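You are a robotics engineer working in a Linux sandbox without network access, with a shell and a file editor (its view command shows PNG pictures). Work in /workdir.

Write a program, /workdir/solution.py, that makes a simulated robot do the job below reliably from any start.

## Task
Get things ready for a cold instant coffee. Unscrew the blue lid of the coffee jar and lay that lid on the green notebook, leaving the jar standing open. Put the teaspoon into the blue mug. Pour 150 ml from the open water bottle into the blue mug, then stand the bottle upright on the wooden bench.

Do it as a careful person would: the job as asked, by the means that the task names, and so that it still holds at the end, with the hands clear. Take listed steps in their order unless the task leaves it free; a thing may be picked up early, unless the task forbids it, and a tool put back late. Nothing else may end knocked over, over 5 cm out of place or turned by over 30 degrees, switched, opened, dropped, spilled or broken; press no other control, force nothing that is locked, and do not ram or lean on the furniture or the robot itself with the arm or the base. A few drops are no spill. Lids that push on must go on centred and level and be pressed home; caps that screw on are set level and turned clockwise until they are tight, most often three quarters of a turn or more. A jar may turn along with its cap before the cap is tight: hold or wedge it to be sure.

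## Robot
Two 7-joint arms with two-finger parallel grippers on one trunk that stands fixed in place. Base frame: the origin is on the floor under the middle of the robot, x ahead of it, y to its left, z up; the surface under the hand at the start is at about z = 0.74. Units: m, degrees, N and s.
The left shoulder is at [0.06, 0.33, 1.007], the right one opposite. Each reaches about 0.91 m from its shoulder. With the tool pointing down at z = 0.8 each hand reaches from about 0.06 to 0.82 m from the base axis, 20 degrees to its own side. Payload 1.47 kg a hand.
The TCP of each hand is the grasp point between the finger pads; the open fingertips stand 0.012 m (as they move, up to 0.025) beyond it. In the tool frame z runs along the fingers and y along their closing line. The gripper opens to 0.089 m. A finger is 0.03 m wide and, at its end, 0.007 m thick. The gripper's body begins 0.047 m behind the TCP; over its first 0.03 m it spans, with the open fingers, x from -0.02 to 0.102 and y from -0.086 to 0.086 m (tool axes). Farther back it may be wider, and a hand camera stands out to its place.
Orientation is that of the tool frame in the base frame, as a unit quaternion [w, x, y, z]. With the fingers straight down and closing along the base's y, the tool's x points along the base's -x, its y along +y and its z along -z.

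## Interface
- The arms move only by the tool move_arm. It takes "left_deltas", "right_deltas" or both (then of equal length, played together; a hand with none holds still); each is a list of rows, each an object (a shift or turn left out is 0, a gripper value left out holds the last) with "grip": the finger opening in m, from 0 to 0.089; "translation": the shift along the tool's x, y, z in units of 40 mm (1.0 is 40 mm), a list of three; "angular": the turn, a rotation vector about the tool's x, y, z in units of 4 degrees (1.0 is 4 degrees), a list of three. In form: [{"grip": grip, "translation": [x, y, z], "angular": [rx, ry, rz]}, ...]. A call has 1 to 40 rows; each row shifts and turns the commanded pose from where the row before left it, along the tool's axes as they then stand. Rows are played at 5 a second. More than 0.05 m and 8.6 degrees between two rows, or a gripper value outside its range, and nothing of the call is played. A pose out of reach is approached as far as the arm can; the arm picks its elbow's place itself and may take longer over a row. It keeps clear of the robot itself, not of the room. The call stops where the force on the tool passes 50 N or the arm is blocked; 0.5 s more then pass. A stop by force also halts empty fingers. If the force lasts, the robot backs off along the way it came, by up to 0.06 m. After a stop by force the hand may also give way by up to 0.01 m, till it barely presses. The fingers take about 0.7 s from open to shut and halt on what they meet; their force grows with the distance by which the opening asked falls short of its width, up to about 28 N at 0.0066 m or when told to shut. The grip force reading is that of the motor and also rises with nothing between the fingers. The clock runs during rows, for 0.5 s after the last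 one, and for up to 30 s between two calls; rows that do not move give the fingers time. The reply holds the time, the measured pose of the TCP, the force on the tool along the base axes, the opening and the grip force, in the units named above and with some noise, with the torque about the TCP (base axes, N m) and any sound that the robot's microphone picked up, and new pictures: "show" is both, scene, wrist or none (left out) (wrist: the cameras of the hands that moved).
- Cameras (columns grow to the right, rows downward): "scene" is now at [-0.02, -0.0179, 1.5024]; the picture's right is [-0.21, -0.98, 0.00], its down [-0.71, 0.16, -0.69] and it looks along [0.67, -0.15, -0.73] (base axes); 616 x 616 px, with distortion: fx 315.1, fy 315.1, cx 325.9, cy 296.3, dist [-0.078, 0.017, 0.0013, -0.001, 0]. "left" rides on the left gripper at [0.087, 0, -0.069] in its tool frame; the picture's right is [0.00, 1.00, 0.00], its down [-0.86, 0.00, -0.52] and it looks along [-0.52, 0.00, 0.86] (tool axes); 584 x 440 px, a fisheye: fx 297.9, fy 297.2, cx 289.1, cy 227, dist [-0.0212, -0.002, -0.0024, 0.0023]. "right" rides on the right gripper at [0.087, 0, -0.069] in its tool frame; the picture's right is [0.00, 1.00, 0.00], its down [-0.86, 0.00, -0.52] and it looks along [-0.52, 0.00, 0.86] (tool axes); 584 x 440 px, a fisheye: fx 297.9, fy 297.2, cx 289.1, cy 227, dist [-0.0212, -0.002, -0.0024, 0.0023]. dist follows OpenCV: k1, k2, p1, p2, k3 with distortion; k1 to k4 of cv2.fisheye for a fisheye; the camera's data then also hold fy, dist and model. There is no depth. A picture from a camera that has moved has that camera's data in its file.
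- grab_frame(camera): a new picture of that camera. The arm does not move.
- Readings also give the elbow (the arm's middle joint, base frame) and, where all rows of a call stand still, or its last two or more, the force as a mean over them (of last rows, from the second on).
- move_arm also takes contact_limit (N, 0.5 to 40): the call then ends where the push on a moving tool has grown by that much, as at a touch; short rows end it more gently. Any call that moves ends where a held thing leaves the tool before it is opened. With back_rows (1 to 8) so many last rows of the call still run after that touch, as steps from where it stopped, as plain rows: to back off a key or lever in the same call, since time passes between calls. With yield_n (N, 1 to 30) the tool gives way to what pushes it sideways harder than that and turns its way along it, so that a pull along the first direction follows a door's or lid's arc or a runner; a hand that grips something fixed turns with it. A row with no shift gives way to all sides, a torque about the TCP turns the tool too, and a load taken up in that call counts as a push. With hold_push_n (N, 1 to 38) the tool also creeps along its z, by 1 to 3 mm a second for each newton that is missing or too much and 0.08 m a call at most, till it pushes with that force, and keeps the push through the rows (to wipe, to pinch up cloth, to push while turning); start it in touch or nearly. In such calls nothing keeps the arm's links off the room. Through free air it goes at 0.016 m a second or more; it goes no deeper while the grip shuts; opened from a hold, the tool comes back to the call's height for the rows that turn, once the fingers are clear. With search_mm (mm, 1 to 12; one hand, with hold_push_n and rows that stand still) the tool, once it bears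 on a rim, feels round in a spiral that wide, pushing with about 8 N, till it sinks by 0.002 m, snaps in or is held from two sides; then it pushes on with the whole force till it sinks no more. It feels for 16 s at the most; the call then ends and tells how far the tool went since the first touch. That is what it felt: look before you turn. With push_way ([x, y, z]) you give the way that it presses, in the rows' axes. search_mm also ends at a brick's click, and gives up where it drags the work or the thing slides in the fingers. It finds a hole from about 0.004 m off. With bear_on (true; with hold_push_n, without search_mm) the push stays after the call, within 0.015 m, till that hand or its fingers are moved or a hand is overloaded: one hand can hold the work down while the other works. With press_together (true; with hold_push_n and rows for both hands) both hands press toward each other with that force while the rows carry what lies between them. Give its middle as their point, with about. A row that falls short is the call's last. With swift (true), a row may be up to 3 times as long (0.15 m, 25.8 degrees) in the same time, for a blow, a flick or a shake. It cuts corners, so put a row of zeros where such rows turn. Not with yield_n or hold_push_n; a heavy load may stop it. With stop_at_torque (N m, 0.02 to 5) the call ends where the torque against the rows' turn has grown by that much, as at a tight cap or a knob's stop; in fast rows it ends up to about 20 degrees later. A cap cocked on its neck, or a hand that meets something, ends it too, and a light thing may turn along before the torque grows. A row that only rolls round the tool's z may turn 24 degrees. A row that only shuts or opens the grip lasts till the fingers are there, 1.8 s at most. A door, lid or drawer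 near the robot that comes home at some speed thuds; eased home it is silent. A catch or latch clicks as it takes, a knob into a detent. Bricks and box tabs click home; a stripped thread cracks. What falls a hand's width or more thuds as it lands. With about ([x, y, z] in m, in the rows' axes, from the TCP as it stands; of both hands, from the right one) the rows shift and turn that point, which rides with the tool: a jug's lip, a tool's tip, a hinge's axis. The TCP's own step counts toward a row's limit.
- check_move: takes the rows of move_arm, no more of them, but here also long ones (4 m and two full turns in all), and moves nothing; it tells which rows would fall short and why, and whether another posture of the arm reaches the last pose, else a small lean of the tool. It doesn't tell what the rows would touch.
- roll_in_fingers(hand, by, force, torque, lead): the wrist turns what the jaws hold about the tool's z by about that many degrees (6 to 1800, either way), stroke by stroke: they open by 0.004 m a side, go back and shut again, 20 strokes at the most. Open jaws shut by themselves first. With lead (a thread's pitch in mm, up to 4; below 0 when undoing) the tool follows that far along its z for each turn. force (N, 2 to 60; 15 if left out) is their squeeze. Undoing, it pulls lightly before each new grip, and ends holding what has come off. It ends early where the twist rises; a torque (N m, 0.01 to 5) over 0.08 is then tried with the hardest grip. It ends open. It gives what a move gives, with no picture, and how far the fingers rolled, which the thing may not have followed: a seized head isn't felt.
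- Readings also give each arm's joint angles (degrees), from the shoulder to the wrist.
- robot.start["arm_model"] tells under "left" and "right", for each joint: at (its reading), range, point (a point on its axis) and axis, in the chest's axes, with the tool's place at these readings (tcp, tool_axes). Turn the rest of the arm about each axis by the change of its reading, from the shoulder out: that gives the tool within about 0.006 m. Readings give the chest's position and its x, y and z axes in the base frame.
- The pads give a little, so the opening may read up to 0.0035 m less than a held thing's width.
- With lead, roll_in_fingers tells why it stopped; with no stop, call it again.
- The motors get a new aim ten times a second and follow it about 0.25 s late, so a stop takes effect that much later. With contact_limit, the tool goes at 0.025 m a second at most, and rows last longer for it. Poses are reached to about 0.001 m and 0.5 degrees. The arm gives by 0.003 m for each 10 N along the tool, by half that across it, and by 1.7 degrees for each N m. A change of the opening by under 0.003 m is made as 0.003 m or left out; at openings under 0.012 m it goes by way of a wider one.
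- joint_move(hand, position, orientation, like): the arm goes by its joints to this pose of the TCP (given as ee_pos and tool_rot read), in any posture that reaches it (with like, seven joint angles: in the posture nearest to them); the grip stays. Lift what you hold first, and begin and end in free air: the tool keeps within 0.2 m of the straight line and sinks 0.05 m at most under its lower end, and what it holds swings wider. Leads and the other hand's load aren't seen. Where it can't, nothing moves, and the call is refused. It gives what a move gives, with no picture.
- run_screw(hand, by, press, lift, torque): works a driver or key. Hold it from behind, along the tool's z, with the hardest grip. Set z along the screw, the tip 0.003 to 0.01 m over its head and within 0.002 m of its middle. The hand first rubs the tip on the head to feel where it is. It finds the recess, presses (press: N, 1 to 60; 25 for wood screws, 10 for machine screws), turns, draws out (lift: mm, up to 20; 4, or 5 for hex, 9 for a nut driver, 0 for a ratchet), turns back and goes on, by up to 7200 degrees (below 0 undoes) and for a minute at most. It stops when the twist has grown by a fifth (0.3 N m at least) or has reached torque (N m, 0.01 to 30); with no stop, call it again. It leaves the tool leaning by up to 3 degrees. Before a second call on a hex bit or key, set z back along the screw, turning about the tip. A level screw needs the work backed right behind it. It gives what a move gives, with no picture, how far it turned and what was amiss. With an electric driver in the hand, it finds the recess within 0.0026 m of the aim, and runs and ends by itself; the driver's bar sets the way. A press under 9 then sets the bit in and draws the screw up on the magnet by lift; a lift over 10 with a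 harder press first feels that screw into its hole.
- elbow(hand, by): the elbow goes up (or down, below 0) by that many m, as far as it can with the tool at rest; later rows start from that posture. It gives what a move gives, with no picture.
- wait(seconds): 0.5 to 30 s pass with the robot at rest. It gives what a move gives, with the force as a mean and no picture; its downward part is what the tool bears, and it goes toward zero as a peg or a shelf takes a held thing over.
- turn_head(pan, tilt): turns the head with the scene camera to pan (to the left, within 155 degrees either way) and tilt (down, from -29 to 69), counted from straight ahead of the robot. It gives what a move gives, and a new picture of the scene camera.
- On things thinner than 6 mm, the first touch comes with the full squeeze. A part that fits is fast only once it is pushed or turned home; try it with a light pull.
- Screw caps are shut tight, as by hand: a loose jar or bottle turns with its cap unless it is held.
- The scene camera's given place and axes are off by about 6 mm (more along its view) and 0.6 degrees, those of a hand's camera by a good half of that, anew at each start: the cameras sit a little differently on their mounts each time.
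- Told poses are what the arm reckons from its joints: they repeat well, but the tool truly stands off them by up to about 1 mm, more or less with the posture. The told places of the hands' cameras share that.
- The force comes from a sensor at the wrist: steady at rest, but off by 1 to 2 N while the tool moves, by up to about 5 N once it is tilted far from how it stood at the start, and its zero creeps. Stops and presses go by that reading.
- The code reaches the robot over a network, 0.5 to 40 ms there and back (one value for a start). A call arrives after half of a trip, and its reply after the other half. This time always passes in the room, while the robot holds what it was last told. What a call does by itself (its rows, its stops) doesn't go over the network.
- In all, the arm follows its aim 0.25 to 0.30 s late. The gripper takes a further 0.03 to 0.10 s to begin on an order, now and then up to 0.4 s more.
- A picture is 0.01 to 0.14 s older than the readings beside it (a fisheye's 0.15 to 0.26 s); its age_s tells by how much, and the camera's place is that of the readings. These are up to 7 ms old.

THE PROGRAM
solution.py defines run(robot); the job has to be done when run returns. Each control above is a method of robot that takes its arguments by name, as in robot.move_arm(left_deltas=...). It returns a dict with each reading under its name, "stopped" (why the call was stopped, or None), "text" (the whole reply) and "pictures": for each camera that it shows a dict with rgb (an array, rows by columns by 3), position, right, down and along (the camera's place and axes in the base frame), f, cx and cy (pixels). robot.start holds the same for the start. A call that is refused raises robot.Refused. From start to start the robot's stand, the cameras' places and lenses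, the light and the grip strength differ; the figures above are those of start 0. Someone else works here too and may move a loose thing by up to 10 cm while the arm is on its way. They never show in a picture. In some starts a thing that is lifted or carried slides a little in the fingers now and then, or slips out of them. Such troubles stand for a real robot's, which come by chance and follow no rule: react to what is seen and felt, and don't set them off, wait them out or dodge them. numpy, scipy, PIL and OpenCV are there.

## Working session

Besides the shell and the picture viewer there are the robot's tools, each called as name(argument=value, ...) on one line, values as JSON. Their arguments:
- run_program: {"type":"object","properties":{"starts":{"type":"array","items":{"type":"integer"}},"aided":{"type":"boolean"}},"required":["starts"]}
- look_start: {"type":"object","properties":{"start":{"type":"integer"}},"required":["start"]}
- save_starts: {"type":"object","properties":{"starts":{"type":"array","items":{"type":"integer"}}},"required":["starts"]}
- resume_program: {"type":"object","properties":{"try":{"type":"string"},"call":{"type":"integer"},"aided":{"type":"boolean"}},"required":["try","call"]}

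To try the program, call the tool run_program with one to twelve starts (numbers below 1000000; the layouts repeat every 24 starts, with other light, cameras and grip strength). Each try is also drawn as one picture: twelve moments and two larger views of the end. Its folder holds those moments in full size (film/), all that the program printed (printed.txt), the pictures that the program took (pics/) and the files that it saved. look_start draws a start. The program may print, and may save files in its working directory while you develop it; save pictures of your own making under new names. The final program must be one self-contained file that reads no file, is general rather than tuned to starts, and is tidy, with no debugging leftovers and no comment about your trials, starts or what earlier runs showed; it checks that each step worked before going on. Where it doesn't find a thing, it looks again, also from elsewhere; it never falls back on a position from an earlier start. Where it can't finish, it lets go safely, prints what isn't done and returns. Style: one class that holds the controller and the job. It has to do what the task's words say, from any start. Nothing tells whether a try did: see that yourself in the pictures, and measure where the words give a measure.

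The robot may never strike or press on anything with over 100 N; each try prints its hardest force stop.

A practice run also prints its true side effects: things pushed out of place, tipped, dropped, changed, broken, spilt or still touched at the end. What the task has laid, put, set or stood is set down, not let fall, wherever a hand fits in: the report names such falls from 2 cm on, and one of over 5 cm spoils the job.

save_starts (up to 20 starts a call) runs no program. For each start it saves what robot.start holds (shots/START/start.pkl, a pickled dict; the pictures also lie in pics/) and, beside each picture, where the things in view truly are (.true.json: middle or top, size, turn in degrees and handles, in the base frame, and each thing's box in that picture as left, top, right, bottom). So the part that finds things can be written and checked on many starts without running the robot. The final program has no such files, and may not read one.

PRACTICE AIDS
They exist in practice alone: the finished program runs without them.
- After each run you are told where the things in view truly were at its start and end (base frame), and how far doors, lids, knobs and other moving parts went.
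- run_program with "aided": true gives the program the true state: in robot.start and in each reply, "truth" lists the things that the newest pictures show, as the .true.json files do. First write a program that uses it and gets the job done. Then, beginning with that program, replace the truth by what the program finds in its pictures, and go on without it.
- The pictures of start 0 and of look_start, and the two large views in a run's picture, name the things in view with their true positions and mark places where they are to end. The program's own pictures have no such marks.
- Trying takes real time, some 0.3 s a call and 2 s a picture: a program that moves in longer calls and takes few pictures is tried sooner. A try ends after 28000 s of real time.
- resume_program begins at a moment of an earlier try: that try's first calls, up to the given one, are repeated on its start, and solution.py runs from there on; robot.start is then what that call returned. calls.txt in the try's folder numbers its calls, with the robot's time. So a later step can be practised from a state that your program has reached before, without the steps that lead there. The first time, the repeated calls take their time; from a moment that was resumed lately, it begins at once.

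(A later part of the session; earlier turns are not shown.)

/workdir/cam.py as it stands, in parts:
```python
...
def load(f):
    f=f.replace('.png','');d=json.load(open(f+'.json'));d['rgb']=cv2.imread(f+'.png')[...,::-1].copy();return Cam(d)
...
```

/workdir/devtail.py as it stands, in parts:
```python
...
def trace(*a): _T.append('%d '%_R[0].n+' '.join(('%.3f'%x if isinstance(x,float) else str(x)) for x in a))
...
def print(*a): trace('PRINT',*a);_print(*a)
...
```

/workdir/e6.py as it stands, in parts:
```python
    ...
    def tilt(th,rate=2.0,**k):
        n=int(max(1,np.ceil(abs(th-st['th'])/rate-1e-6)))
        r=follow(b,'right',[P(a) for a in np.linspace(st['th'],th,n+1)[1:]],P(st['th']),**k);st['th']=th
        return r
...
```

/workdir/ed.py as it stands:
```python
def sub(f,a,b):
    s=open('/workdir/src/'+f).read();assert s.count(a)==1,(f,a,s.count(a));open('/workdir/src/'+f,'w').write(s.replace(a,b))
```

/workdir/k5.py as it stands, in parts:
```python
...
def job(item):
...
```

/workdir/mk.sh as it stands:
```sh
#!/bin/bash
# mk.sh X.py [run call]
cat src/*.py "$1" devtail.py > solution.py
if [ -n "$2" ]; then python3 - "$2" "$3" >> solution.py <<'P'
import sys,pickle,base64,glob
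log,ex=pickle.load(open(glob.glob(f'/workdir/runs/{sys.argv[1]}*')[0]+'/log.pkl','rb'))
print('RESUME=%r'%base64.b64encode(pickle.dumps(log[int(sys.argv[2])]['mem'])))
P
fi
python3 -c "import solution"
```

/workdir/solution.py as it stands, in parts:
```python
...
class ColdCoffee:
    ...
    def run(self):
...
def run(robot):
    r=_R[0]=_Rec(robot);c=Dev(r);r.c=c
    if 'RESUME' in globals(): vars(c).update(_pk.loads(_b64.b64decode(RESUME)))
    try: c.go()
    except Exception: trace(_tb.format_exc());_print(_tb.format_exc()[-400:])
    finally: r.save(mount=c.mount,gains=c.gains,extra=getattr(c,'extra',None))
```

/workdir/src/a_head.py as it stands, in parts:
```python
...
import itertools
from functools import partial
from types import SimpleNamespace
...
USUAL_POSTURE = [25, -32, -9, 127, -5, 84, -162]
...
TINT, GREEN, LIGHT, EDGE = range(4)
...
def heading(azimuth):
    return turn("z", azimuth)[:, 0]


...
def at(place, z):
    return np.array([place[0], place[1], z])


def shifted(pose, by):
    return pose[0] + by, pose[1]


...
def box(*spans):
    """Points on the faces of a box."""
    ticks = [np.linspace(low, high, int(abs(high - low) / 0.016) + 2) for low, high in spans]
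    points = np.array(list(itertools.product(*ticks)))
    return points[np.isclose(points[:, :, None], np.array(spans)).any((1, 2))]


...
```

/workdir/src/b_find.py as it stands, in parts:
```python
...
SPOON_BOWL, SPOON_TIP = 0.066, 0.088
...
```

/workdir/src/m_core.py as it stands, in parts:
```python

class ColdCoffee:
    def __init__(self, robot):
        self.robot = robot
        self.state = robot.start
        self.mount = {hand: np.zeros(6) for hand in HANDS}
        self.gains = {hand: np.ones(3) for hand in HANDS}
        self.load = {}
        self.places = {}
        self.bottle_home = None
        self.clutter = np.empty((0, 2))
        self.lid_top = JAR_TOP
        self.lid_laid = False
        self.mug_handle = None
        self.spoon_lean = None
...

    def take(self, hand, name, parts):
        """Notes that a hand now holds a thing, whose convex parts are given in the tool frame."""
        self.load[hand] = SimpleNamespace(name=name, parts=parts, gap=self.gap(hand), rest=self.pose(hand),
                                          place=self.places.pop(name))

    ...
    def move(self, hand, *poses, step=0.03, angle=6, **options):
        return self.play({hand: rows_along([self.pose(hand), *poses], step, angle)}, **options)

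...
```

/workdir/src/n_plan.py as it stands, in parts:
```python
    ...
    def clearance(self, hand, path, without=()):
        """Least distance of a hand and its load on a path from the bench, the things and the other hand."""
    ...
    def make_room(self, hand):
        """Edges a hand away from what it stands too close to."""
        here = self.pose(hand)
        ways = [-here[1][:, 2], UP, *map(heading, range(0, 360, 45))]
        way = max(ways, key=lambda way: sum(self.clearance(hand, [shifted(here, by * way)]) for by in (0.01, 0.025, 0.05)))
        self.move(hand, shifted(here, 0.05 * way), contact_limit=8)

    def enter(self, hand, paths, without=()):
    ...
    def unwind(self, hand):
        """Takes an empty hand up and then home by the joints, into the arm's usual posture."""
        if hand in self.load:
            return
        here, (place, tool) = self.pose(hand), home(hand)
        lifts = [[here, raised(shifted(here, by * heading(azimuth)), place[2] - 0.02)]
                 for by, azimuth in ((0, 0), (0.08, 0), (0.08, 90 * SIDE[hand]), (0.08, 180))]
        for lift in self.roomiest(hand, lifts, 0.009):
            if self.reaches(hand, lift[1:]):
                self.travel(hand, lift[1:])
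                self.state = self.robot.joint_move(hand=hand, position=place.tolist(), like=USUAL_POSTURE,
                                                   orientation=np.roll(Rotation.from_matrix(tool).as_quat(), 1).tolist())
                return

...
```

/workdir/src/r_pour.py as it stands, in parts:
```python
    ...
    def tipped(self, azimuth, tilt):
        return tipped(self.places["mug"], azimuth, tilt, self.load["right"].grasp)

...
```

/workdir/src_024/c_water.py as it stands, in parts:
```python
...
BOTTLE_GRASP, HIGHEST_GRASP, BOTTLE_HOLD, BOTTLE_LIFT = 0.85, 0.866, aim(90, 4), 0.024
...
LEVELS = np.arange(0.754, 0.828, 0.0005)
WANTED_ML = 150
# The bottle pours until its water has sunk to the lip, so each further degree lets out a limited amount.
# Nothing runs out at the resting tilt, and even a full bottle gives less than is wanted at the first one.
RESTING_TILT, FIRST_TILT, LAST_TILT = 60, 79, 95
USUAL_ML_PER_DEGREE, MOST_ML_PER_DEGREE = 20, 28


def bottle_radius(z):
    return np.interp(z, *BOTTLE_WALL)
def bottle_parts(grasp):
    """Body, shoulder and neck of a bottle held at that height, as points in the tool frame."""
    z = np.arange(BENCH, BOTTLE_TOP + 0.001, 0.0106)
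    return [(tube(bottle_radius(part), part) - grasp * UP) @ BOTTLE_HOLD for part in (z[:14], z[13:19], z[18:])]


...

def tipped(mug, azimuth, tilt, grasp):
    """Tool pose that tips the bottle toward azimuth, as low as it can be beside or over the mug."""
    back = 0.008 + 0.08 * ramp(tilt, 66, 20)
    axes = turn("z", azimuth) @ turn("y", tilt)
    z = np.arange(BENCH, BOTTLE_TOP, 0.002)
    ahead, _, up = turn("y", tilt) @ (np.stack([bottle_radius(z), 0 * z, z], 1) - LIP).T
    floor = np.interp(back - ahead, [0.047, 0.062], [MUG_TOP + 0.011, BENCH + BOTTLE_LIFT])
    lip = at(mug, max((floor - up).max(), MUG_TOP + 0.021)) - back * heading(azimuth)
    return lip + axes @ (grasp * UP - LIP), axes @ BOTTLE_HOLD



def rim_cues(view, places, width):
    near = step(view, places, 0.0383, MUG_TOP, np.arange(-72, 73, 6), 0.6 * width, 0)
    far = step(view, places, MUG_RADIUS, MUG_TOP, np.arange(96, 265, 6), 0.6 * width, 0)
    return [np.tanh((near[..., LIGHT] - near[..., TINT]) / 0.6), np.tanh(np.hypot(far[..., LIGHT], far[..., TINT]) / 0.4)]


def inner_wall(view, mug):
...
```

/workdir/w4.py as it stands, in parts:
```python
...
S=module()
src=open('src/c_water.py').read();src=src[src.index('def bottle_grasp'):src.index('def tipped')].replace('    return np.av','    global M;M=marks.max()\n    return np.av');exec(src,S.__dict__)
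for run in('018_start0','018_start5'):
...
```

```bash
cd /workdir; cat src/q_spoon.py src/r_pour.py src/s_job.py; cat x0.py devtail.py x7.py
```

```text
    # ------------------------------------------------------------ the spoon

    def holding_spoon(self, hand, tip, azimuth, pitch):
        """Tool pose that has the spoon's tip at a point, the spoon pointing toward azimuth and down by pitch."""
        own_tip, own_axes = self.load[hand].frame
        tool = aim(azimuth, pitch) @ own_axes.T
        return tip - tool @ own_tip, tool

    def pick_spoon(self):
        """Pinches the spoon's handle with the hand on its side and raises it until it hangs upright."""
        spoon = self.places["spoon"]
        hand = "left" if heading(spoon[2])[1] < 0 else "right"
        self.grip(hand, 0.034)
        tools = [aim(spoon[2], pitch) for pitch in (45, 55, 65)]
        pinches = [(at(spoon, BENCH + 0.008) - tool @ [-0.015, 0, fingertip(0.034)], tool) for tool in tools]
        path = self.enter(hand, [[shifted(pinch, 0.11 * UP), pinch] for pinch in pinches], {"spoon", "bench"})
        self.approach(hand, "spoon", path, 0.04, [hand])
        self.lower(hand, 0.014, 3)
        self.move(hand, shifted(self.pose(hand), 0.001 * UP))
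        self.grasp(hand, "spoon", 0.008, path[0])
        place, tool = self.pose(hand)
        tip, axes = (at(spoon, 0.752) + SPOON_TIP * heading(spoon[2]) - place) @ tool, tool.T @ aim(spoon[2], -1)
        self.take(hand, "spoon", [tip + box((-0.008, 0.002), (-0.015, 0.015), (-0.045, 0)) @ axes.T,
                                  tip + box((-0.008, 0.002), (-0.005, 0.005), (-0.14, -0.045)) @ axes.T])
        self.load[hand].frame = tip, axes
        self.move(hand, shifted((place, tool), 0.008 * UP))
        paths = []
        for back, azimuth in itertools.product((0, 0.05), (-150, 180, -120, 150, spoon[2])):
            swing = (azimuth - spoon[2] + 180) % 360 - 180
            paths.append([self.pose(hand)])
            for part in (0.25, 0.5, 0.75, 1):
                way, pitch = spoon[2] + part * swing, 88 * part
                tip = at(spoon, 0.76) + SPOON_TIP * np.cos(np.radians(pitch)) * heading(way) - part * back * heading(spoon[2])
                paths[-1].append(self.holding_spoon(hand, tip, way, pitch))
        self.move(hand, *self.enter(hand, paths, {"bench"})[1:], step=0.008, angle=5)
        return hand

    def put_spoon(self):
        """Lowers the spoon into the mug, leans it toward the far rim and lets it go."""
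        hand = next(iter(self.load), None) or self.pick_spoon()
        mug = self.places["mug"]
        self.watch(OTHER[hand], mug, 10)
        steps = ((0, 0.875, 88), (0, 0.8, 88), (0.018, 0.775, 66))
        paths = {azimuth: [self.holding_spoon(hand, at(mug, z) + out * heading(azimuth), azimuth, pitch)
                           for out, z, pitch in steps] for azimuth in (-160, 180, -140, 160, -120)}
        path = self.enter(hand, list(paths.values()), {"load", "mug"})
        self.approach(hand, "mug", path[:2], 0.026, HANDS)
        if not self.move(hand, path[2], step=0.004, angle=3, contact_limit=3):
            self.lower(hand, 0.04, 2)
        lean = next(azimuth for azimuth in paths if paths[azimuth] is path) + 180
        self.release(hand, 0.012)
        self.spoon_lean = lean - self.mug_handle
        self.park(hand)
        if not self.stays("mug", self.look(OTHER[hand])):
            self.find("mug")
        for swing in (10, -25, 40):
            self.watch(OTHER[hand], self.places["mug"], swing)
            lean, mark = stem_azimuth(*self.look(OTHER[hand]), self.places["mug"], self.mug_handle + self.spoon_lean)
            if mark > 0.42:
                self.spoon_lean = lean - self.mug_handle
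                return
        self.spoon_lean, self.places["spoon"] = None, np.append(mug, 0)
        raise RuntimeError("the spoon is not in the mug", "spoon")

    # ------------------------------------------------------------ the water

    def pick_bottle(self):
        """Takes the bottle from the side with the right hand and lifts it a little."""
        bottle = self.places["bottle"]
        if self.bottle_home is None:
            self.bottle_home = bottle
        self.watch("left", bottle, -20)
        self.grip("right", OPEN)
        holds = [(at(bottle, BOTTLE_GRASP), aim(azimuth, 4)) for azimuth in (90, 105, 75, 120, 60, 45, 30)]
        path = self.enter("right", [[backed(hold, 0.11), hold] for hold in holds], {"bottle"})
        self.approach("right", "bottle", path, 0.028, HANDS)
        self.grasp("right", "bottle", 2 * BOTTLE_RADIUS, path[0])
        self.take("right", "bottle", bottle_parts(BOTTLE_GRASP))
        vars(self.load["right"]).update(grasp=BOTTLE_GRASP, firm=True)
        self.move("right", shifted(path[1], BOTTLE_LIFT * UP), step=0.005)
        self.follow_slide()

    def follow_slide(self):
        """Looks how far the bottle has slid through the fingers and makes up for it."""
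        load, view = self.load["right"], self.view("right", self.snapshot("right"), ())
        pose = self.pose("right")
        grasp = bottle_grasp(view, pose)
        if grasp is None or grasp > HIGHEST_GRASP:
            load.firm = False
            raise RuntimeError("the bottle does not sit well in the fingers")
        if abs(grasp - load.grasp) > 0.002:
            self.move("right", shifted(pose, (grasp - load.grasp) * pose[1] @ BOTTLE_HOLD[2]))
            load.grasp, load.parts, load.rest = grasp, bottle_parts(grasp), (at(load.rest[0], grasp), load.rest[1])

    def tipped(self, azimuth, tilt):
        return tipped(self.places["mug"], azimuth, tilt, self.load["right"].grasp)

    def bring_bottle(self):
        """Sets the left camera to look into the mug and carries the bottle to the mug's side."""
        mug = self.places["mug"]
        self.grip("left", 0.02)
        self.enter("left", [[lookout(at(mug, 0.825), azimuth, 53, 0.28)] for azimuth in (-55, -40, -70, -25)])
        self.confirm("mug", "left")
        paths = {azimuth: [self.tipped(azimuth, tilt) for tilt in range(0, LAST_TILT + 1, 5)]
                 for azimuth in (20, 30, 10, 40, 0, 50)}
        path = self.enter("right", list(paths.values()))
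        self.pour_azimuth = next(azimuth for azimuth in paths if paths[azimuth] is path)

    def tip_to(self, tilt, angle=2.0):
        """Tips the bottle in rows of that angle."""
        tilts = np.linspace(self.tilt, tilt, int(abs(tilt - self.tilt) / angle) + 2)
        poses = [self.tipped(self.pour_azimuth, each) for each in tilts]
        if self.play({"right": rows_along(poses, 0.03, 6)}):
            self.move("right", poses[0], step=0.01, angle=3)
            raise RuntimeError("the bottle has met something", "mug")
        self.tilt = tilt

    def mug_wall(self):
        views = self.look("left")
        if not self.stays("mug", views):
            raise RuntimeError("the mug is not where it was", "mug")
        return inner_wall(*views, self.places["mug"])

    def pour_share(self, before):
        """Pours a little less than is missing and reads the amount in the mug from its water line."""
        if self.steepest is None:
            tilt, usual, most = FIRST_TILT, 20, WANTED_ML
        else:
            more = (WANTED_ML - self.poured) / MOST_ML_PER_DEGREE
            tilt, usual, most = self.steepest + more, USUAL_ML_PER_DEGREE * more, MOST_ML_PER_DEGREE * more
        if tilt > LAST_TILT:
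            raise RuntimeError("the bottle has run dry")
        self.follow_slide()
        self.tip_to(min(self.steepest or tilt, tilt - 3) - 1, 1.5)
        self.tip_to(tilt, 0.4)
        self.state = self.robot.wait(seconds=5)
        self.tip_to(RESTING_TILT)
        low, high = (MUG_FLOOR + (self.poured + ml) / MUG_ML_PER_M for ml in (-15, most + 30))
        self.steepest, self.poured = tilt, self.poured + usual
        line = water_line(before, self.mug_wall(), low, high)
        if line is not None:
            self.poured = (line - MUG_FLOOR) * MUG_ML_PER_M

    def pour_water(self):
        if "right" in self.load and not self.load["right"].firm:
            self.put_back("right")
        if "right" not in self.load:
            self.pick_bottle()
        self.bring_bottle()
        try:
            for tilt in (0, RESTING_TILT / 2, RESTING_TILT):
                self.follow_slide()
                self.tip_to(tilt)
                before = self.mug_wall()
            while self.poured < WANTED_ML - 4:
                self.pour_share(before)
        finally:
            if "right" in self.load:
                self.tip_to(0)
            self.tilt = 0

    def put_back(self, hand):
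        """Sets what a hand holds down where it was taken from, or next to that if the place is not free."""
        load = self.load[hand]
        shifts = [np.zeros(3)] + [by * heading(azimuth) for by in (0.03, 0.06) for azimuth in range(0, 360, 60)]
        paths = [[(load.rest[0] + shift + up * UP, turn("z", swing) @ load.rest[1]) for up in (BOTTLE_LIFT, 0)]
                 for shift in shifts for swing in (0, 20, -20)]
        path = self.enter(hand, paths, {"bench", "jar"} if load.name == "lid" else {"bench"})
        self.lower(hand, 0.045, 4)
        self.places[load.name] = np.append(path[0][0][:2], load.place[2:])
        self.release(hand, 0.026)

    def stand_bottle(self):
        if "right" in self.load:
            self.load["right"].rest = at(self.bottle_home, self.load["right"].grasp), BOTTLE_HOLD
            self.watch("left", self.bottle_home, -20)
            self.put_back("right")
            self.confirm("bottle", *HANDS)

    # ------------------------------------------------------------ the job

    def survey(self):
        views = self.calibrate()
        for name in CUES:
            self.recognise(name, [view for view in views if view.hand == "left" or name != "spoon"], MIDDLE, 0.7)
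        for hand in HANDS:
            self.park(hand)
        for name in CUES.keys() - self.places.keys():
            self.find(name)
        cells = clutter(views)
        self.clutter = cells[cKDTree([place[:2] for place in self.places.values()]).query(cells)[0] > 0.1]

    def review(self):
        """Takes the free hands out of the way and makes sure of the tall things that they could knock."""
        for hand in HANDS:
            if hand not in self.load:
                self.park(hand)
        if not self.load:
            views = self.look(*HANDS)
            for name in ("mug", "bottle"):
                if name in self.places and not self.stays(name, views):
                    self.find(name)

    def attempt(self, step):
        """Does a step; after a setback, looks anew for the thing that it names and takes the step up again."""
        lost = []
        for left in reversed(range(TRIES)):
            try:
                while lost:
                    self.find(lost[-1])
                    lost.pop()
                if self.places:
                    self.review()
                return step()
            except RuntimeError as setback:
                if not left:
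                    raise
                reason, *names = setback.args
                print(f"Trying again: {reason}.")
                lost += names

    def let_go(self):
        for hand in HANDS:
            try:
                if hand in self.load:
                    self.put_back(hand)
                self.park(hand)
            except (RuntimeError, self.robot.Refused) as setback:
                print(f"The {hand} hand stays where it is: {setback.args[0]}.")

    def run(self):
        steps = {"finding the things": self.survey, "laying the jar's lid on the notebook": self.open_jar,
                 "putting the spoon into the mug": self.put_spoon, "pouring the water": self.pour_water,
                 "standing the bottle on the bench": self.stand_bottle, "a last look at the lid": self.open_jar}
        for done, step in enumerate(steps.values()):
            try:
                self.attempt(step)
            except (RuntimeError, self.robot.Refused) as setback:
                print(f"Giving up: {setback.args[0]}. Not done: {', '.join(list(steps)[done:])}.")
                break
        else:
            print(f"Done; the mug holds about {self.poured:.0f} ml.")
        self.let_go()

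class Dev(ColdCoffee):
    def go(s): s.run()


# ---- development recorder
import pickle as _pk,copy as _cp,base64 as _b64,traceback as _tb
np.set_printoptions(precision=4,suppress=True,linewidth=170,legacy='1.25')
_T=[];_R=[None]
def trace(*a): _T.append('%d '%_R[0].n+' '.join(('%.3f'%x if isinstance(x,float) else str(x)) for x in a))
def _wrap(name,fmt):
    f=globals()[name]
    def g(*a,**k):
        r=f(*a,**k);trace(name,*fmt(a,r));return r
    globals()[name]=g
_wrap('locate',lambda a,r:(getattr(a[0],'__name__','lid')[:-5] or 'lid',len(a[1]),a[3],r[0],float(r[1]),np.round((r[0]-a[2][:len(r[0])])[:2]*1000)))
_wrap('water_line',lambda a,r:(r and '%.4f'%r,))
_wrap('bottle_grasp',lambda a,r:(r and '%.4f'%r,))
_wrap('stem_azimuth',lambda a,r:(float(r[0]),float(r[1])))
def _wrapm(name,fmt):
    f=getattr(ColdCoffee,name)
    def g(s,*a,**k):
        r=f(s,*a,**k);t=fmt(s,a,r)
        if t:trace(name,*t)
        return r
    setattr(ColdCoffee,name,g)
_wrapm('stays',lambda s,a,r:None if r else (a[0],'NO'))
_wrapm('lower',lambda s,a,r:(a[0],r,s.pose(a[0])[0]))
_wrapm('take',lambda s,a,r:(a[1],s.gap(a[0])))
_wrapm('make_room',lambda s,a,r:a)
_wrapm('unwind',lambda s,a,r:(a[0],s.state[a[0]+'_joint angles']))
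_wrapm('check_spoon',lambda s,a,r:(r,))
_wrapm('pour_share',lambda s,a,r:(float(s.steepest),float(s.poured),s.pour_azimuth))
_print=print
def print(*a): trace('PRINT',*a);_print(*a)
class _Rec:
    def __init__(s,r): s.r=r;s.start=r.start;s.Refused=r.Refused;s.log=[];s.n=0;s.c=None;s.keep('start',{},r.start)
    def keep(s,name,k,st):
        d={a:b for a,b in st.items() if a not in('pictures','arm_model')}
        d['pictures']={h:{a:b for a,b in p.items() if a!='rgb'} for h,p in st.get('pictures',{}).items()}
        d['call']=name;d['n']=s.n;d['opts']={a:(b if 'deltas' not in a else len(b)) for a,b in k.items()};s.log.append(d)
        if st.get('stopped'):trace('STOP',st['stopped'][:90])
        if st.get('heard'):trace('HEARD',st['heard'])
    def mem(s): s.log[-1]['mem']=_cp.deepcopy({a:b for a,b in vars(s.c).items() if a not in('robot','state','extra')})
    def __getattr__(s,name):
        def f(**k):
            s.mem();st=getattr(s.r,name)(**k);s.n+=1;s.keep(name,k,st);return st
        return f
    def save(s,**extra): open('trace.txt','w').write('\n'.join(_T)+'\n');s.mem();_pk.dump((s.log,extra),open('log.pkl','wb'))
def run(robot):
    r=_R[0]=_Rec(robot);c=Dev(r);r.c=c
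    if 'RESUME' in globals(): vars(c).update(_pk.loads(_b64.b64decode(RESUME)))
    try: c.go()
    except Exception: trace(_tb.format_exc());_print(_tb.format_exc()[-400:])
    finally: r.save(mount=c.mount,gains=c.gains,extra=getattr(c,'extra',None))

class Dev(ColdCoffee):
    def go(s):
        s.snapshot('right');mug=np.array([t for t in s.state['truth'] if t['name']=='mug'][0]['centre'][:2])+[0,0.018];t=aim(90,12);p=at(mug,0.797)+[0,-0.073,0]
        s.grip('right',0.04)
        s.move('right',(at(p+[0,-0.1,0],1.0),t),(p+[0,-0.08,0.01],t));s.move('right',(p,t),step=0.01)
        print(s.grip('right',0))
        q=p+[0.03,-0.1,0.1]
        s.move('right',(p+[0,0,0.1],t),(q,t),step=0.01)
        s.move('right',*[(q,turn('y',-a)@t) for a in (40,80,125)],angle=3)
        s.robot.wait(seconds=8)
```

```bash
cd /workdir; ls runs | tail -14; for s in 48 53; do tail -2 runs/027_start$s*/calls.txt; cat runs/027_start$s*/printed.txt; done; cat sm.sh; ./sm.sh 027 | head -120
```

```text
026_start41
026_start42
026_start43
026_start44
027_start42
027_start45
027_start46
027_start47
027_start48
027_start49
027_start50
027_start51
027_start52
027_start53
205 511.7 s move_arm
206 512.6 s elbow
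Done; the mug holds about 147 ml.
208 520.7 s move_arm
209 521.5 s elbow
Done; the mug holds about 158 ml.
#!/bin/bash
# sm.sh NNN : summary of the traces
for d in runs/$1*; do echo "== $d"; python3 - $d <<'P'
import sys,re
L=open(sys.argv[1]+'/trace.txt').read().splitlines();out=[];low={}
for l in L:
    w=l.split()
    if len(w)<2:continue
    if w[1]=='locate':
        m=float(l.split(']')[1].split()[0]);low[w[2]]=min(low.get(w[2],1),m)
    elif w[1]=='pour_share':out.append('%.1f°=%.0f'%(float(w[2]),float(w[3]))+('' if w[4]=='20' else 'az'+w[4]))
    elif w[1]=='water_line':
        if w[2]=='None':out.append('?')
    elif w[1]=='lower':out.append('%s:z%s%s'%(w[0],l.split()[-1].rstrip(']') or l.split()[-2],'' if w[3]=='True' else ' NOTOUCH'))
    elif w[1]=='stem_azimuth':out.append('stem%s/%s'%(w[2][:-4],w[3][:4]))
    elif w[1]=='bottle_grasp':
        g=w[2][:5]
        if g!=low.get('g'):out.append('g'+g);low['g']=g
    elif w[1]=='STOP':
        if 'changed by as much' not in l:out.append(l[:70])
    elif w[1]!='take':out.append(l.replace('PRINT ','').replace('Trying again: ','')[:70])
low.pop('g',0);print(' | '.join(out));print('  low:',*['%s %.2f'%k for k in low.items()])
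P
done
== runs/027_start42
40 STOP it has come off its thread and is still held | 60:z0.7764 | 85:z0.7681 | 95 STOP stopped in row 3 (left hand): the held thing left the tool; th | 97 the spoon has slipped out of the fingers. | 114 unwind left [26.2, -31.8, -9.9, 127.1, -5.2, 84.4, -161.6] | 136:z0.7688 | 159:z0.8299 | 168 unwind left [25.8, -32.0, -9.5, 127.3, -5.1, 84.2, -161.7] | stem360/0.82 | g0.862 | g0.863 | 79.0°=63 | 82.1°=120 | g0.864 | 83.2°=135 | 83.7°=150 | 249:z0.8651 | 263 Done; the mug holds about 150 ml.
  low: lid 0.88 mug 0.70 bottle 0.59 notebook 0.89 spoon 0.57 rim 0.86
== runs/027_start45
40 STOP it has come off its thread and is still held | 60:z0.7767 | 85:z0.7684 | 104:z0.8427 | stem21/0.87 | g0.849 | g0.848 | ? | 79.0°=20 | 83.6°=37 | 87.7°=122 | 88.7°=149 | 189:z0.8501 | 203 Done; the mug holds about 149 ml.
  low: lid 0.84 mug 0.73 bottle 0.59 notebook 0.90 spoon 0.64 rim 0.81
== runs/027_start46
40 STOP it has come off its thread and is still held | 60:z0.7739 | 85:z0.7684 | 104:z0.8408 | stem18/1.00 | g0.862 | 149 the bottle has slipped out of the fingers. | 177 unwind left [27.2, -32.0, -10.7, 127.1, -5.5, 84.4, -161.3] | g0.849 | g0.848 | ? | 79.0°=20 | 83.6°=81 | 86.1°=125 | 87.0°=148 | 274:z0.8572 | 288 Done; the mug holds about 148 ml.
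  low: lid 0.86 mug 0.73 bottle 0.59 notebook 0.90 spoon 0.71 rim 0.90
== runs/027_start47
40 STOP it has come off its thread and is still held | 60:z0.7759 | 85:z0.7679 | 104:z0.8423 | stem18/0.84 | g0.850 | g0.848 | 79.0°=57 | 82.3°=115 | 83.6°=144 | 83.8°=149 | 189:z0.8505 | 203 Done; the mug holds about 149 ml.
  low: lid 0.85 mug 0.71 bottle 0.63 notebook 0.89 spoon 0.68 rim 0.84
== runs/027_start48
40 STOP it has come off its thread and is still held | 60:z0.776 | 85:z0.7681 | 104:z0.8426 | 113 unwind left [26.2, -31.6, -9.8, 126.8, -5.3, 84.6, -161.6] | stem20/0.56 | g0.849 | g0.850 | g0.849 | 79.0°=63 | g0.848 | 82.1°=117 | 83.3°=147 | 186:z0.8497 | 200 Done; the mug holds about 147 ml.
  low: lid 0.70 mug 0.70 bottle 0.65 notebook 0.87 spoon 0.69 rim 0.88
== runs/027_start49
40 STOP it has come off its thread and is still held | 60:z0.7778 | 85:z0.7681 | 104:z0.8397 | stem20/1.00 | g0.849 | g0.854 | g0.855 | ? | 79.0°=20 | 83.6°=54 | 87.1°=125 | 88.0°=149 | 190:z0.8571 | 204 Done; the mug holds about 149 ml.
  low: lid 0.85 mug 0.62 bottle 0.62 notebook 0.92 spoon 0.60 rim 0.75
== runs/027_start50
40 STOP it has come off its thread and is still held | 60:z0.7769 | 85:z0.768 | 104:z0.8418 | stem21/0.87 | g0.850 | g0.851 | ? | 79.0°=20 | 83.6°=80 | 86.2°=141 | 86.5°=149 | 189:z0.8506 | 203 Done; the mug holds about 149 ml.
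  low: lid 0.88 mug 0.73 bottle 0.63 notebook 0.91 spoon 0.65 rim 0.90
== runs/027_start51
40 STOP it has come off its thread and is still held | 60:z0.7768 | 85:z0.7682 | 104:z0.843 | 113 unwind left [26.0, -31.7, -9.6, 127.0, -5.2, 84.4, -162.0] | stem21/0.66 | g0.849 | g0.850 | g0.849 | 79.0°=53 | 82.5°=148 | 180:z0.8507 | 194 Done; the mug holds about 148 ml.
  low: lid 0.71 mug 0.70 bottle 0.68 notebook 0.86 spoon 0.66 rim 0.90
== runs/027_start52
40 STOP it has come off its thread and is still held | 60:z0.7773 | 85:z0.768 | 104:z0.8458 | stem21/0.87 | g0.850 | ? | 79.0°=20 | 83.6°=37 | g0.851 | 87.7°=123 | g0.850 | 88.7°=149 | 189:z0.8508 | 203 Done; the mug holds about 149 ml.
  low: lid 0.88 mug 0.60 bottle 0.61 notebook 0.93 spoon 0.57 rim 0.78
== runs/027_start53
40 STOP it has come off its thread and is still held | 60:z0.7767 | 85:z0.7682 | 104:z0.8417 | stem20/0.87 | g0.850 | g0.848 | ? | 79.0°=20 | 83.6°=75 | 86.3°=143 | 86.6°=158 | 189:z0.8498 | 203 Done; the mug holds about 158 ml.
  low: lid 0.88 mug 0.72 bottle 0.63 notebook 0.90 spoon 0.61 rim 0.88
```

```bash
cd /workdir; ./mk.sh x7.py 027_start53 209 && echo ok
```

```text
ok
```

resume_program(try="027_start53", call=209, aided=true)

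```text
start 53: the program ran to its end; ended at 556 s after 9 calls; force stops 0; side effects: blue mug tipped; spilled 158 ml or g; blue mug was pushed out of place; blue mug is still touched; something was spilt; picture: runs/028_start53/film.png
truly, at the start (base frame, m): coffee jar middle [0.34, 0.02, 0.821], turned -90.0 degrees; teaspoon middle [0.33, 0.2, 0.747], turned -90.0 degrees; mug middle [0.35, -0.168, 0.787], turned -90.0 degrees; water bottle middle [0.54, 0.0, 0.846], turned -90.0 degrees; work bench top [0.735, 0.22, 0.74], turned -90.0 degrees; lid middle [0.34, 0.02, 0.893], turned -90.0 degrees; half-built keyboard middle [0.525, 0.29, 0.75], turned -87.0 degrees; notebook middle [0.58, -0.18, 0.747], turned -90.0 degrees; letter keycap middle [0.521, 0.361, 0.768], turned -90.0 degrees; letter keycap middle [0.52, 0.38, 0.768], turned -90.0 degrees; letter keycap middle [0.54, 0.367, 0.768], turned -90.0 degrees; letter keycap middle [0.519, 0.399, 0.768], turned -90.0 degrees; letter keycap middle [0.539, 0.386, 0.768], turned -90.0 degrees
truly, at the end (base frame, m): coffee jar middle [0.339, 0.021, 0.821], turned -86.0 degrees; teaspoon middle [0.368, -0.236, 0.876], turned -16.0 degrees; mug middle [0.39, -0.264, 0.909], turned -91.0 degrees; water bottle middle [0.54, -0.001, 0.846], turned -90.0 degrees; work bench top [0.735, 0.22, 0.74], turned -90.0 degrees; lid middle [0.578, -0.183, 0.767], turned -80.0 degrees; notebook middle [0.58, -0.18, 0.747], turned -90.0 degrees; letter keycap middle [0.521, 0.361, 0.768], turned -90.0 degrees; letter keycap middle [0.52, 0.38, 0.768], turned -90.0 degrees; half-built keyboard middle [0.525, 0.29, 0.75], turned -87.0 degrees; letter keycap middle [0.54, 0.367, 0.768],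 turned -90.0 degrees; letter keycap middle [0.519, 0.399, 0.768], turned -90.0 degrees; letter keycap middle [0.539, 0.386, 0.768], turned -90.0 degrees; letter keycap middle [0.538, 0.405, 0.768], turned -90.0 degrees; red key switch middle [0.638, 0.269, 0.749], turned -118.0 degrees; dish cloth middle [0.761, -0.411, 0.741], its own corners [[0.606, -0.252, 0.741], [0.603, -0.555, 0.742], [0.907, -0.563, 0.741], [0.909, -0.261, 0.743]], 100% lying open
truly, parts that move: spray bottle trigger turns from 0 (shut) to 20 (open) degrees: -0 at the start, -0 to -0 on the way, -0 at the end
0.0137
```

```bash
cd /workdir; for d in runs/02[2-7]_*; do [ -f $d/trace.txt ] && python3 - $d <<'P'
import sys
L=open(sys.argv[1]+'/trace.txt').read().splitlines();o=[];q=False
for l in L:
    w=l.split()
    if len(w)<2:continue
    if w[1]=='water_line': q=w[2]=='None'
    if w[1]=='pour_share': o.append('%.2f=%.0f%s'%(float(w[2]),float(w[3]),'?' if q else ''))
    if w[1]=='bottle_grasp' and o: o.append('g'+w[2][3:6])
if o:print(sys.argv[1][5:],' '.join(o))
P
done
```

```text
024_start10 79.00=61 g545 82.18=121 g545 83.21=138 g543 83.62=149
024_start11 79.00=20? g570 83.64=90 g572 85.80=132 g574 86.44=149
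024_start12 79.00=60 g490 82.22=114 g491 83.50=133 g499 84.11=149
024_start14 79.00=20? g480 83.64=88 g482 85.84=137 g488 86.30=156
024_start15 79.00=34 g488 83.13=87 g485 85.37=133 g484 85.97=152
024_start16 79.00=57 g480 82.33=106 g495 83.89=142 g496 84.18=155
024_start18 79.00=20? g504 83.64=65 g507 86.68=136 g510 87.20=151
024_start6 79.00=20? g486 83.64=66 g489 86.63=134 g486 87.20=156
024_start8 79.00=29 g482 83.33=89 g485 85.52=128 g485 86.31=151
026_start17 79.00=20? g489 83.64=75 g489 86.31=123 g491 87.29=142 g488 87.59=153
026_start19 79.00=20? g515 83.64=100 g515 85.44=134 g516 86.00=155
026_start20 79.00=56 g545 82.35=110 g543 83.79=145 g537 83.96=150
026_start21 79.00=20? g482 83.64=79 g485 86.19=145 g482 86.36=157
026_start22 79.00=20? g490 83.64=34 g496 87.80=122 g495 88.81=150
026_start23 79.00=59 g502 82.25=115 g494 83.51=143 g497 83.75=147
026_start41 79.00=20? g500 83.64=52 g502 87.15=125 g500 88.06=148
026_start43 79.00=20? g621 83.64=72 g616 86.43=127 g619 87.24=153
026_start44 79.00=59 g494 82.24=108 g490 83.74=143 g496 84.00=153
027_start42 79.00=63 g631 82.09=120 g644 83.17=135 g649 83.70=150
027_start45 79.00=20? g488 83.64=37 g489 87.68=122 g488 88.69=149
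027_start46 79.00=20? g486 83.64=81 g483 86.10=125 g482 86.99=148
027_start47 79.00=57 g486 82.34=115 g487 83.58=144 g486 83.79=149
027_start48 79.00=63 g486 82.11=117 g486 83.28=147
027_start49 79.00=20? g551 83.64=54 g552 87.07=125 g554 87.95=149
027_start50 79.00=20? g515 83.64=80 g518 86.16=141 g516 86.46=149
027_start51 79.00=53 g495 82.46=148
027_start52 79.00=20? g506 83.64=37 g511 87.67=123 g506 88.65=149
027_start53 79.00=20? g483 83.64=75 g482 86.34=143 g481 86.60=158
```

```bash
cd /workdir; cp -r src src_027; cat ed.py; python3 - <<'P'
import re
from ed import sub
# names
t=open('src/b_find.py').read()
t=re.sub(r'\bstep\(view','contrast(view',t); open('src/b_find.py','w').write(t)
t=open('src/c_water.py').read()
t=re.sub(r'\bstep\(view','contrast(view',t).replace('\n\n\n\ndef rim_cues','\n\n\ndef rim_cues').replace('def tipped(mug','def pouring_pose(mug')
open('src/c_water.py','w').write(t)
sub('r_pour.py','return tipped(self.places["mug"]','return pouring_pose(self.places["mug"]')
# the top-up
sub('c_water.py','''WANTED_ML = 150
''','''WANTED_ML, ENOUGH_ML = 150, 146
''')
sub('c_water.py','''USUAL_ML_PER_DEGREE, MOST_ML_PER_DEGREE = 20, 28
''','''USUAL_ML_PER_DEGREE, MOST_ML_PER_DEGREE = 20, 28
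# Tipping the bottle anew lets out a dribble even at the same tilt.
DRIBBLE_ML = 2
''')
sub('r_pour.py','more = (WANTED_ML - self.poured)','more = (WANTED_ML - DRIBBLE_ML - self.poured)')
sub('r_pour.py','while self.poured < WANTED_ML - 4:','while self.poured < ENOUGH_ML:')
# loads
sub('m_core.py','def take(self, hand, name, parts):','def take(self, hand, name, parts, **notes):')
sub('m_core.py','place=self.places.pop(name))','place=self.places.pop(name), **notes)')
sub('r_pour.py','''bottle_parts(BOTTLE_GRASP))
        vars(self.load["right"]).update(grasp=BOTTLE_GRASP, firm=True)
''','''bottle_parts(BOTTLE_GRASP), grasp=BOTTLE_GRASP, firm=True)
''')
sub('q_spoon.py','''        self.take(hand, "spoon", [tip + box((-0.008, 0.002), (-0.015, 0.015), (-0.045, 0)) @ axes.T,
                                  tip + box((-0.008, 0.002), (-0.005, 0.005), (-0.14, -0.045)) @ axes.T])
        self.load[hand].frame = tip, axes
''','''        bowl = box((-0.008, 0.002), (-0.015, 0.015), (-0.045, 0))
        handle = box((-0.008, 0.002), (-0.005, 0.005), (-0.14, -0.045))
        self.take(hand, "spoon", [tip + part @ axes.T for part in (bowl, handle)], frame=(tip, axes))
''')
sub('q_spoon.py','''                tip = at(spoon, 0.76) + SPOON_TIP * np.cos(np.radians(pitch)) * heading(way) - part * back * heading(spoon[2])
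''','''                pivot = at(spoon, 0.76) - part * back * heading(spoon[2])
                tip = pivot + SPOON_TIP * np.cos(np.radians(pitch)) * heading(way)
''')
sub('n_plan.py','''                self.state = self.robot.joint_move(hand=hand, position=place.tolist(), like=USUAL_POSTURE,
                                                   orientation=np.roll(Rotation.from_matrix(tool).as_quat(), 1).tolist())
''','''                x, y, z, w = Rotation.from_matrix(tool).as_quat().tolist()
                with suppress(self.robot.Refused):
                    self.state = self.robot.joint_move(hand=hand, position=place.tolist(), orientation=[w, x, y, z],
                                                       like=USUAL_POSTURE)
''')
sub('a_head.py','from functools import partial','from contextlib import suppress\nfrom functools import partial')
sub('n_plan.py','''        way = max(ways, key=lambda way: sum(self.clearance(hand, [shifted(here, by * way)]) for by in (0.01, 0.025, 0.05)))
        self.move(hand, shifted(here, 0.05 * way), contact_limit=8)
''','''        rooms = [sum(self.clearance(hand, [shifted(here, by * way)]) for by in (0.01, 0.025, 0.05)) for way in ways]
        self.move(hand, shifted(here, 0.05 * ways[np.argmax(rooms)]), contact_limit=8)
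''')
sub('c_water.py','''    return [np.tanh((near[..., LIGHT] - near[..., TINT]) / 0.6), np.tanh(np.hypot(far[..., LIGHT], far[..., TINT]) / 0.4)]
''','''    return [np.tanh((near[..., LIGHT] - near[..., TINT]) / 0.6),
            np.tanh(np.hypot(far[..., LIGHT], far[..., TINT]) / 0.4)]
''')
t=open('src/m_core.py').read()
t=t.replace('\nclass ColdCoffee:\n','\n\nclass ColdCoffee:\n    """The controller and the job. A setback is a RuntimeError with its reason and the things to look for anew."""\n\n',1)
open('src/m_core.py','w').write(t)
P
cat > fin.sh <<'E'
#!/bin/bash
cd /workdir; cat src/*.py > solution.py; printf '\n\ndef run(robot):\n    ColdCoffee(robot).run()\n' >> solution.py; python3 -c "import solution"
E
chmod +x fin.sh; ./fin.sh; awk 'length>120{print FILENAME": "FNR": "length": "$0}' solution.py; python3 -m pyflakes solution.py; python3 -m pycodestyle --max-line-length=120 solution.py | head; grep -n -B4 -A3 '^class ColdCoffee' solution.py; tail -8 solution.py; wc solution.py
```

```text
def sub(f,a,b):
    s=open('/workdir/src/'+f).read();assert s.count(a)==1,(f,a,s.count(a));open('/workdir/src/'+f,'w').write(s.replace(a,b))
467-    peak = np.abs(LEVELS - LEVELS[marks.argmax()]) < 0.004
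468-    return np.average(LEVELS, weights=peak * ramp(marks / marks.max(), 0.6, 1))
469-
470-
471:class ColdCoffee:
472-    """The controller and the job. A setback is a RuntimeError with its reason and the things to look for anew."""
473-
474-    def __init__(self, robot):
                break
        else:
            print(f"Done; the mug holds about {self.poured:.0f} ml.")
        self.let_go()


def run(robot):
    ColdCoffee(robot).run()
 1119  6567 56872 solution.py
python3.13: No module named pyflakes
python3.13: No module named pycodestyle
```

```bash
cd /workdir; python3 - <<'P'
import ast,re,collections
s=open('solution.py').read();t=ast.parse(s)
names=collections.Counter(re.findall(r'[A-Za-z_][A-Za-z_0-9]*',s))
defs=[n.name for n in ast.walk(t) if isinstance(n,(ast.FunctionDef,ast.ClassDef))]
for n in t.body:
    if isinstance(n,ast.Assign): defs+=[x.id for x in ast.walk(n.targets[0]) if isinstance(x,ast.Name)]
    if isinstance(n,(ast.Import,ast.ImportFrom)): defs+=[a.asname or a.name for a in n.names]
print('used once:',[d for d in defs if names[d]<2])
for f in ast.walk(t):
    if isinstance(f,ast.FunctionDef):
        st={x.id for x in ast.walk(f) if isinstance(x,ast.Name) and isinstance(x.ctx,ast.Store)}|{a.arg for a in f.args.args}
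        ld={x.id for x in ast.walk(f) if isinstance(x,ast.Name) and isinstance(x.ctx,ast.Load)}
        u=st-ld-{'_','self'}
        if u:print(f.name,u)
import builtins,solution
glob=set(vars(solution))|set(vars(builtins))
def scan(f,outer):
    loc=outer|{x.id for x in ast.walk(f) if isinstance(x,ast.Name) and isinstance(x.ctx,ast.Store)}|{a.arg for x in ast.walk(f) if isinstance(x,ast.arguments) for a in x.args+[x.vararg,x.kwarg] if a}|{x.name for x in ast.walk(f) if isinstance(x,(ast.FunctionDef,ast.ExceptHandler)) and x.name}
    u={x.id for x in ast.walk(f) if isinstance(x,ast.Name)}-loc
    if u:print('undefined',f.name,u)
for n in t.body:
    if isinstance(n,ast.FunctionDef):scan(n,glob)
    if isinstance(n,ast.ClassDef):
        for m in n.body:
            if isinstance(m,ast.FunctionDef):scan(m,glob)
print(re.findall(r'\n\n\n\n+',s),max(map(len,s.splitlines())))
P
grep -n '#' solution.py | grep -v -- '-----'
```

```text
used once: ['__init__']
undefined move {'angle', 'step'}
[] 120
25:# Layers of a picture: log of blue/red, log of green/red, log of brightness, strength of edges.
206:# A cue function takes a view, an array of supposed places and the width of its probes. It gives,
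207:# for each place, a row of marks up to 1 that tell how well the picture bears that place out.
334:        # A flat thing is sought by its round part first, and only then in all directions.
380:# Upright cylinders that enclose each thing: x and y from its place, radius and top.
390:# Outer radius of the bottle by the height of the standing bottle.
398:# The bottle pours until its water has sunk to the lip, so each further degree lets out a limited amount.
399:# Nothing runs out at the resting tilt, and even a full bottle gives less than is wanted at the first one.
402:# Tipping the bottle anew lets out a dribble even at the same tilt.
```

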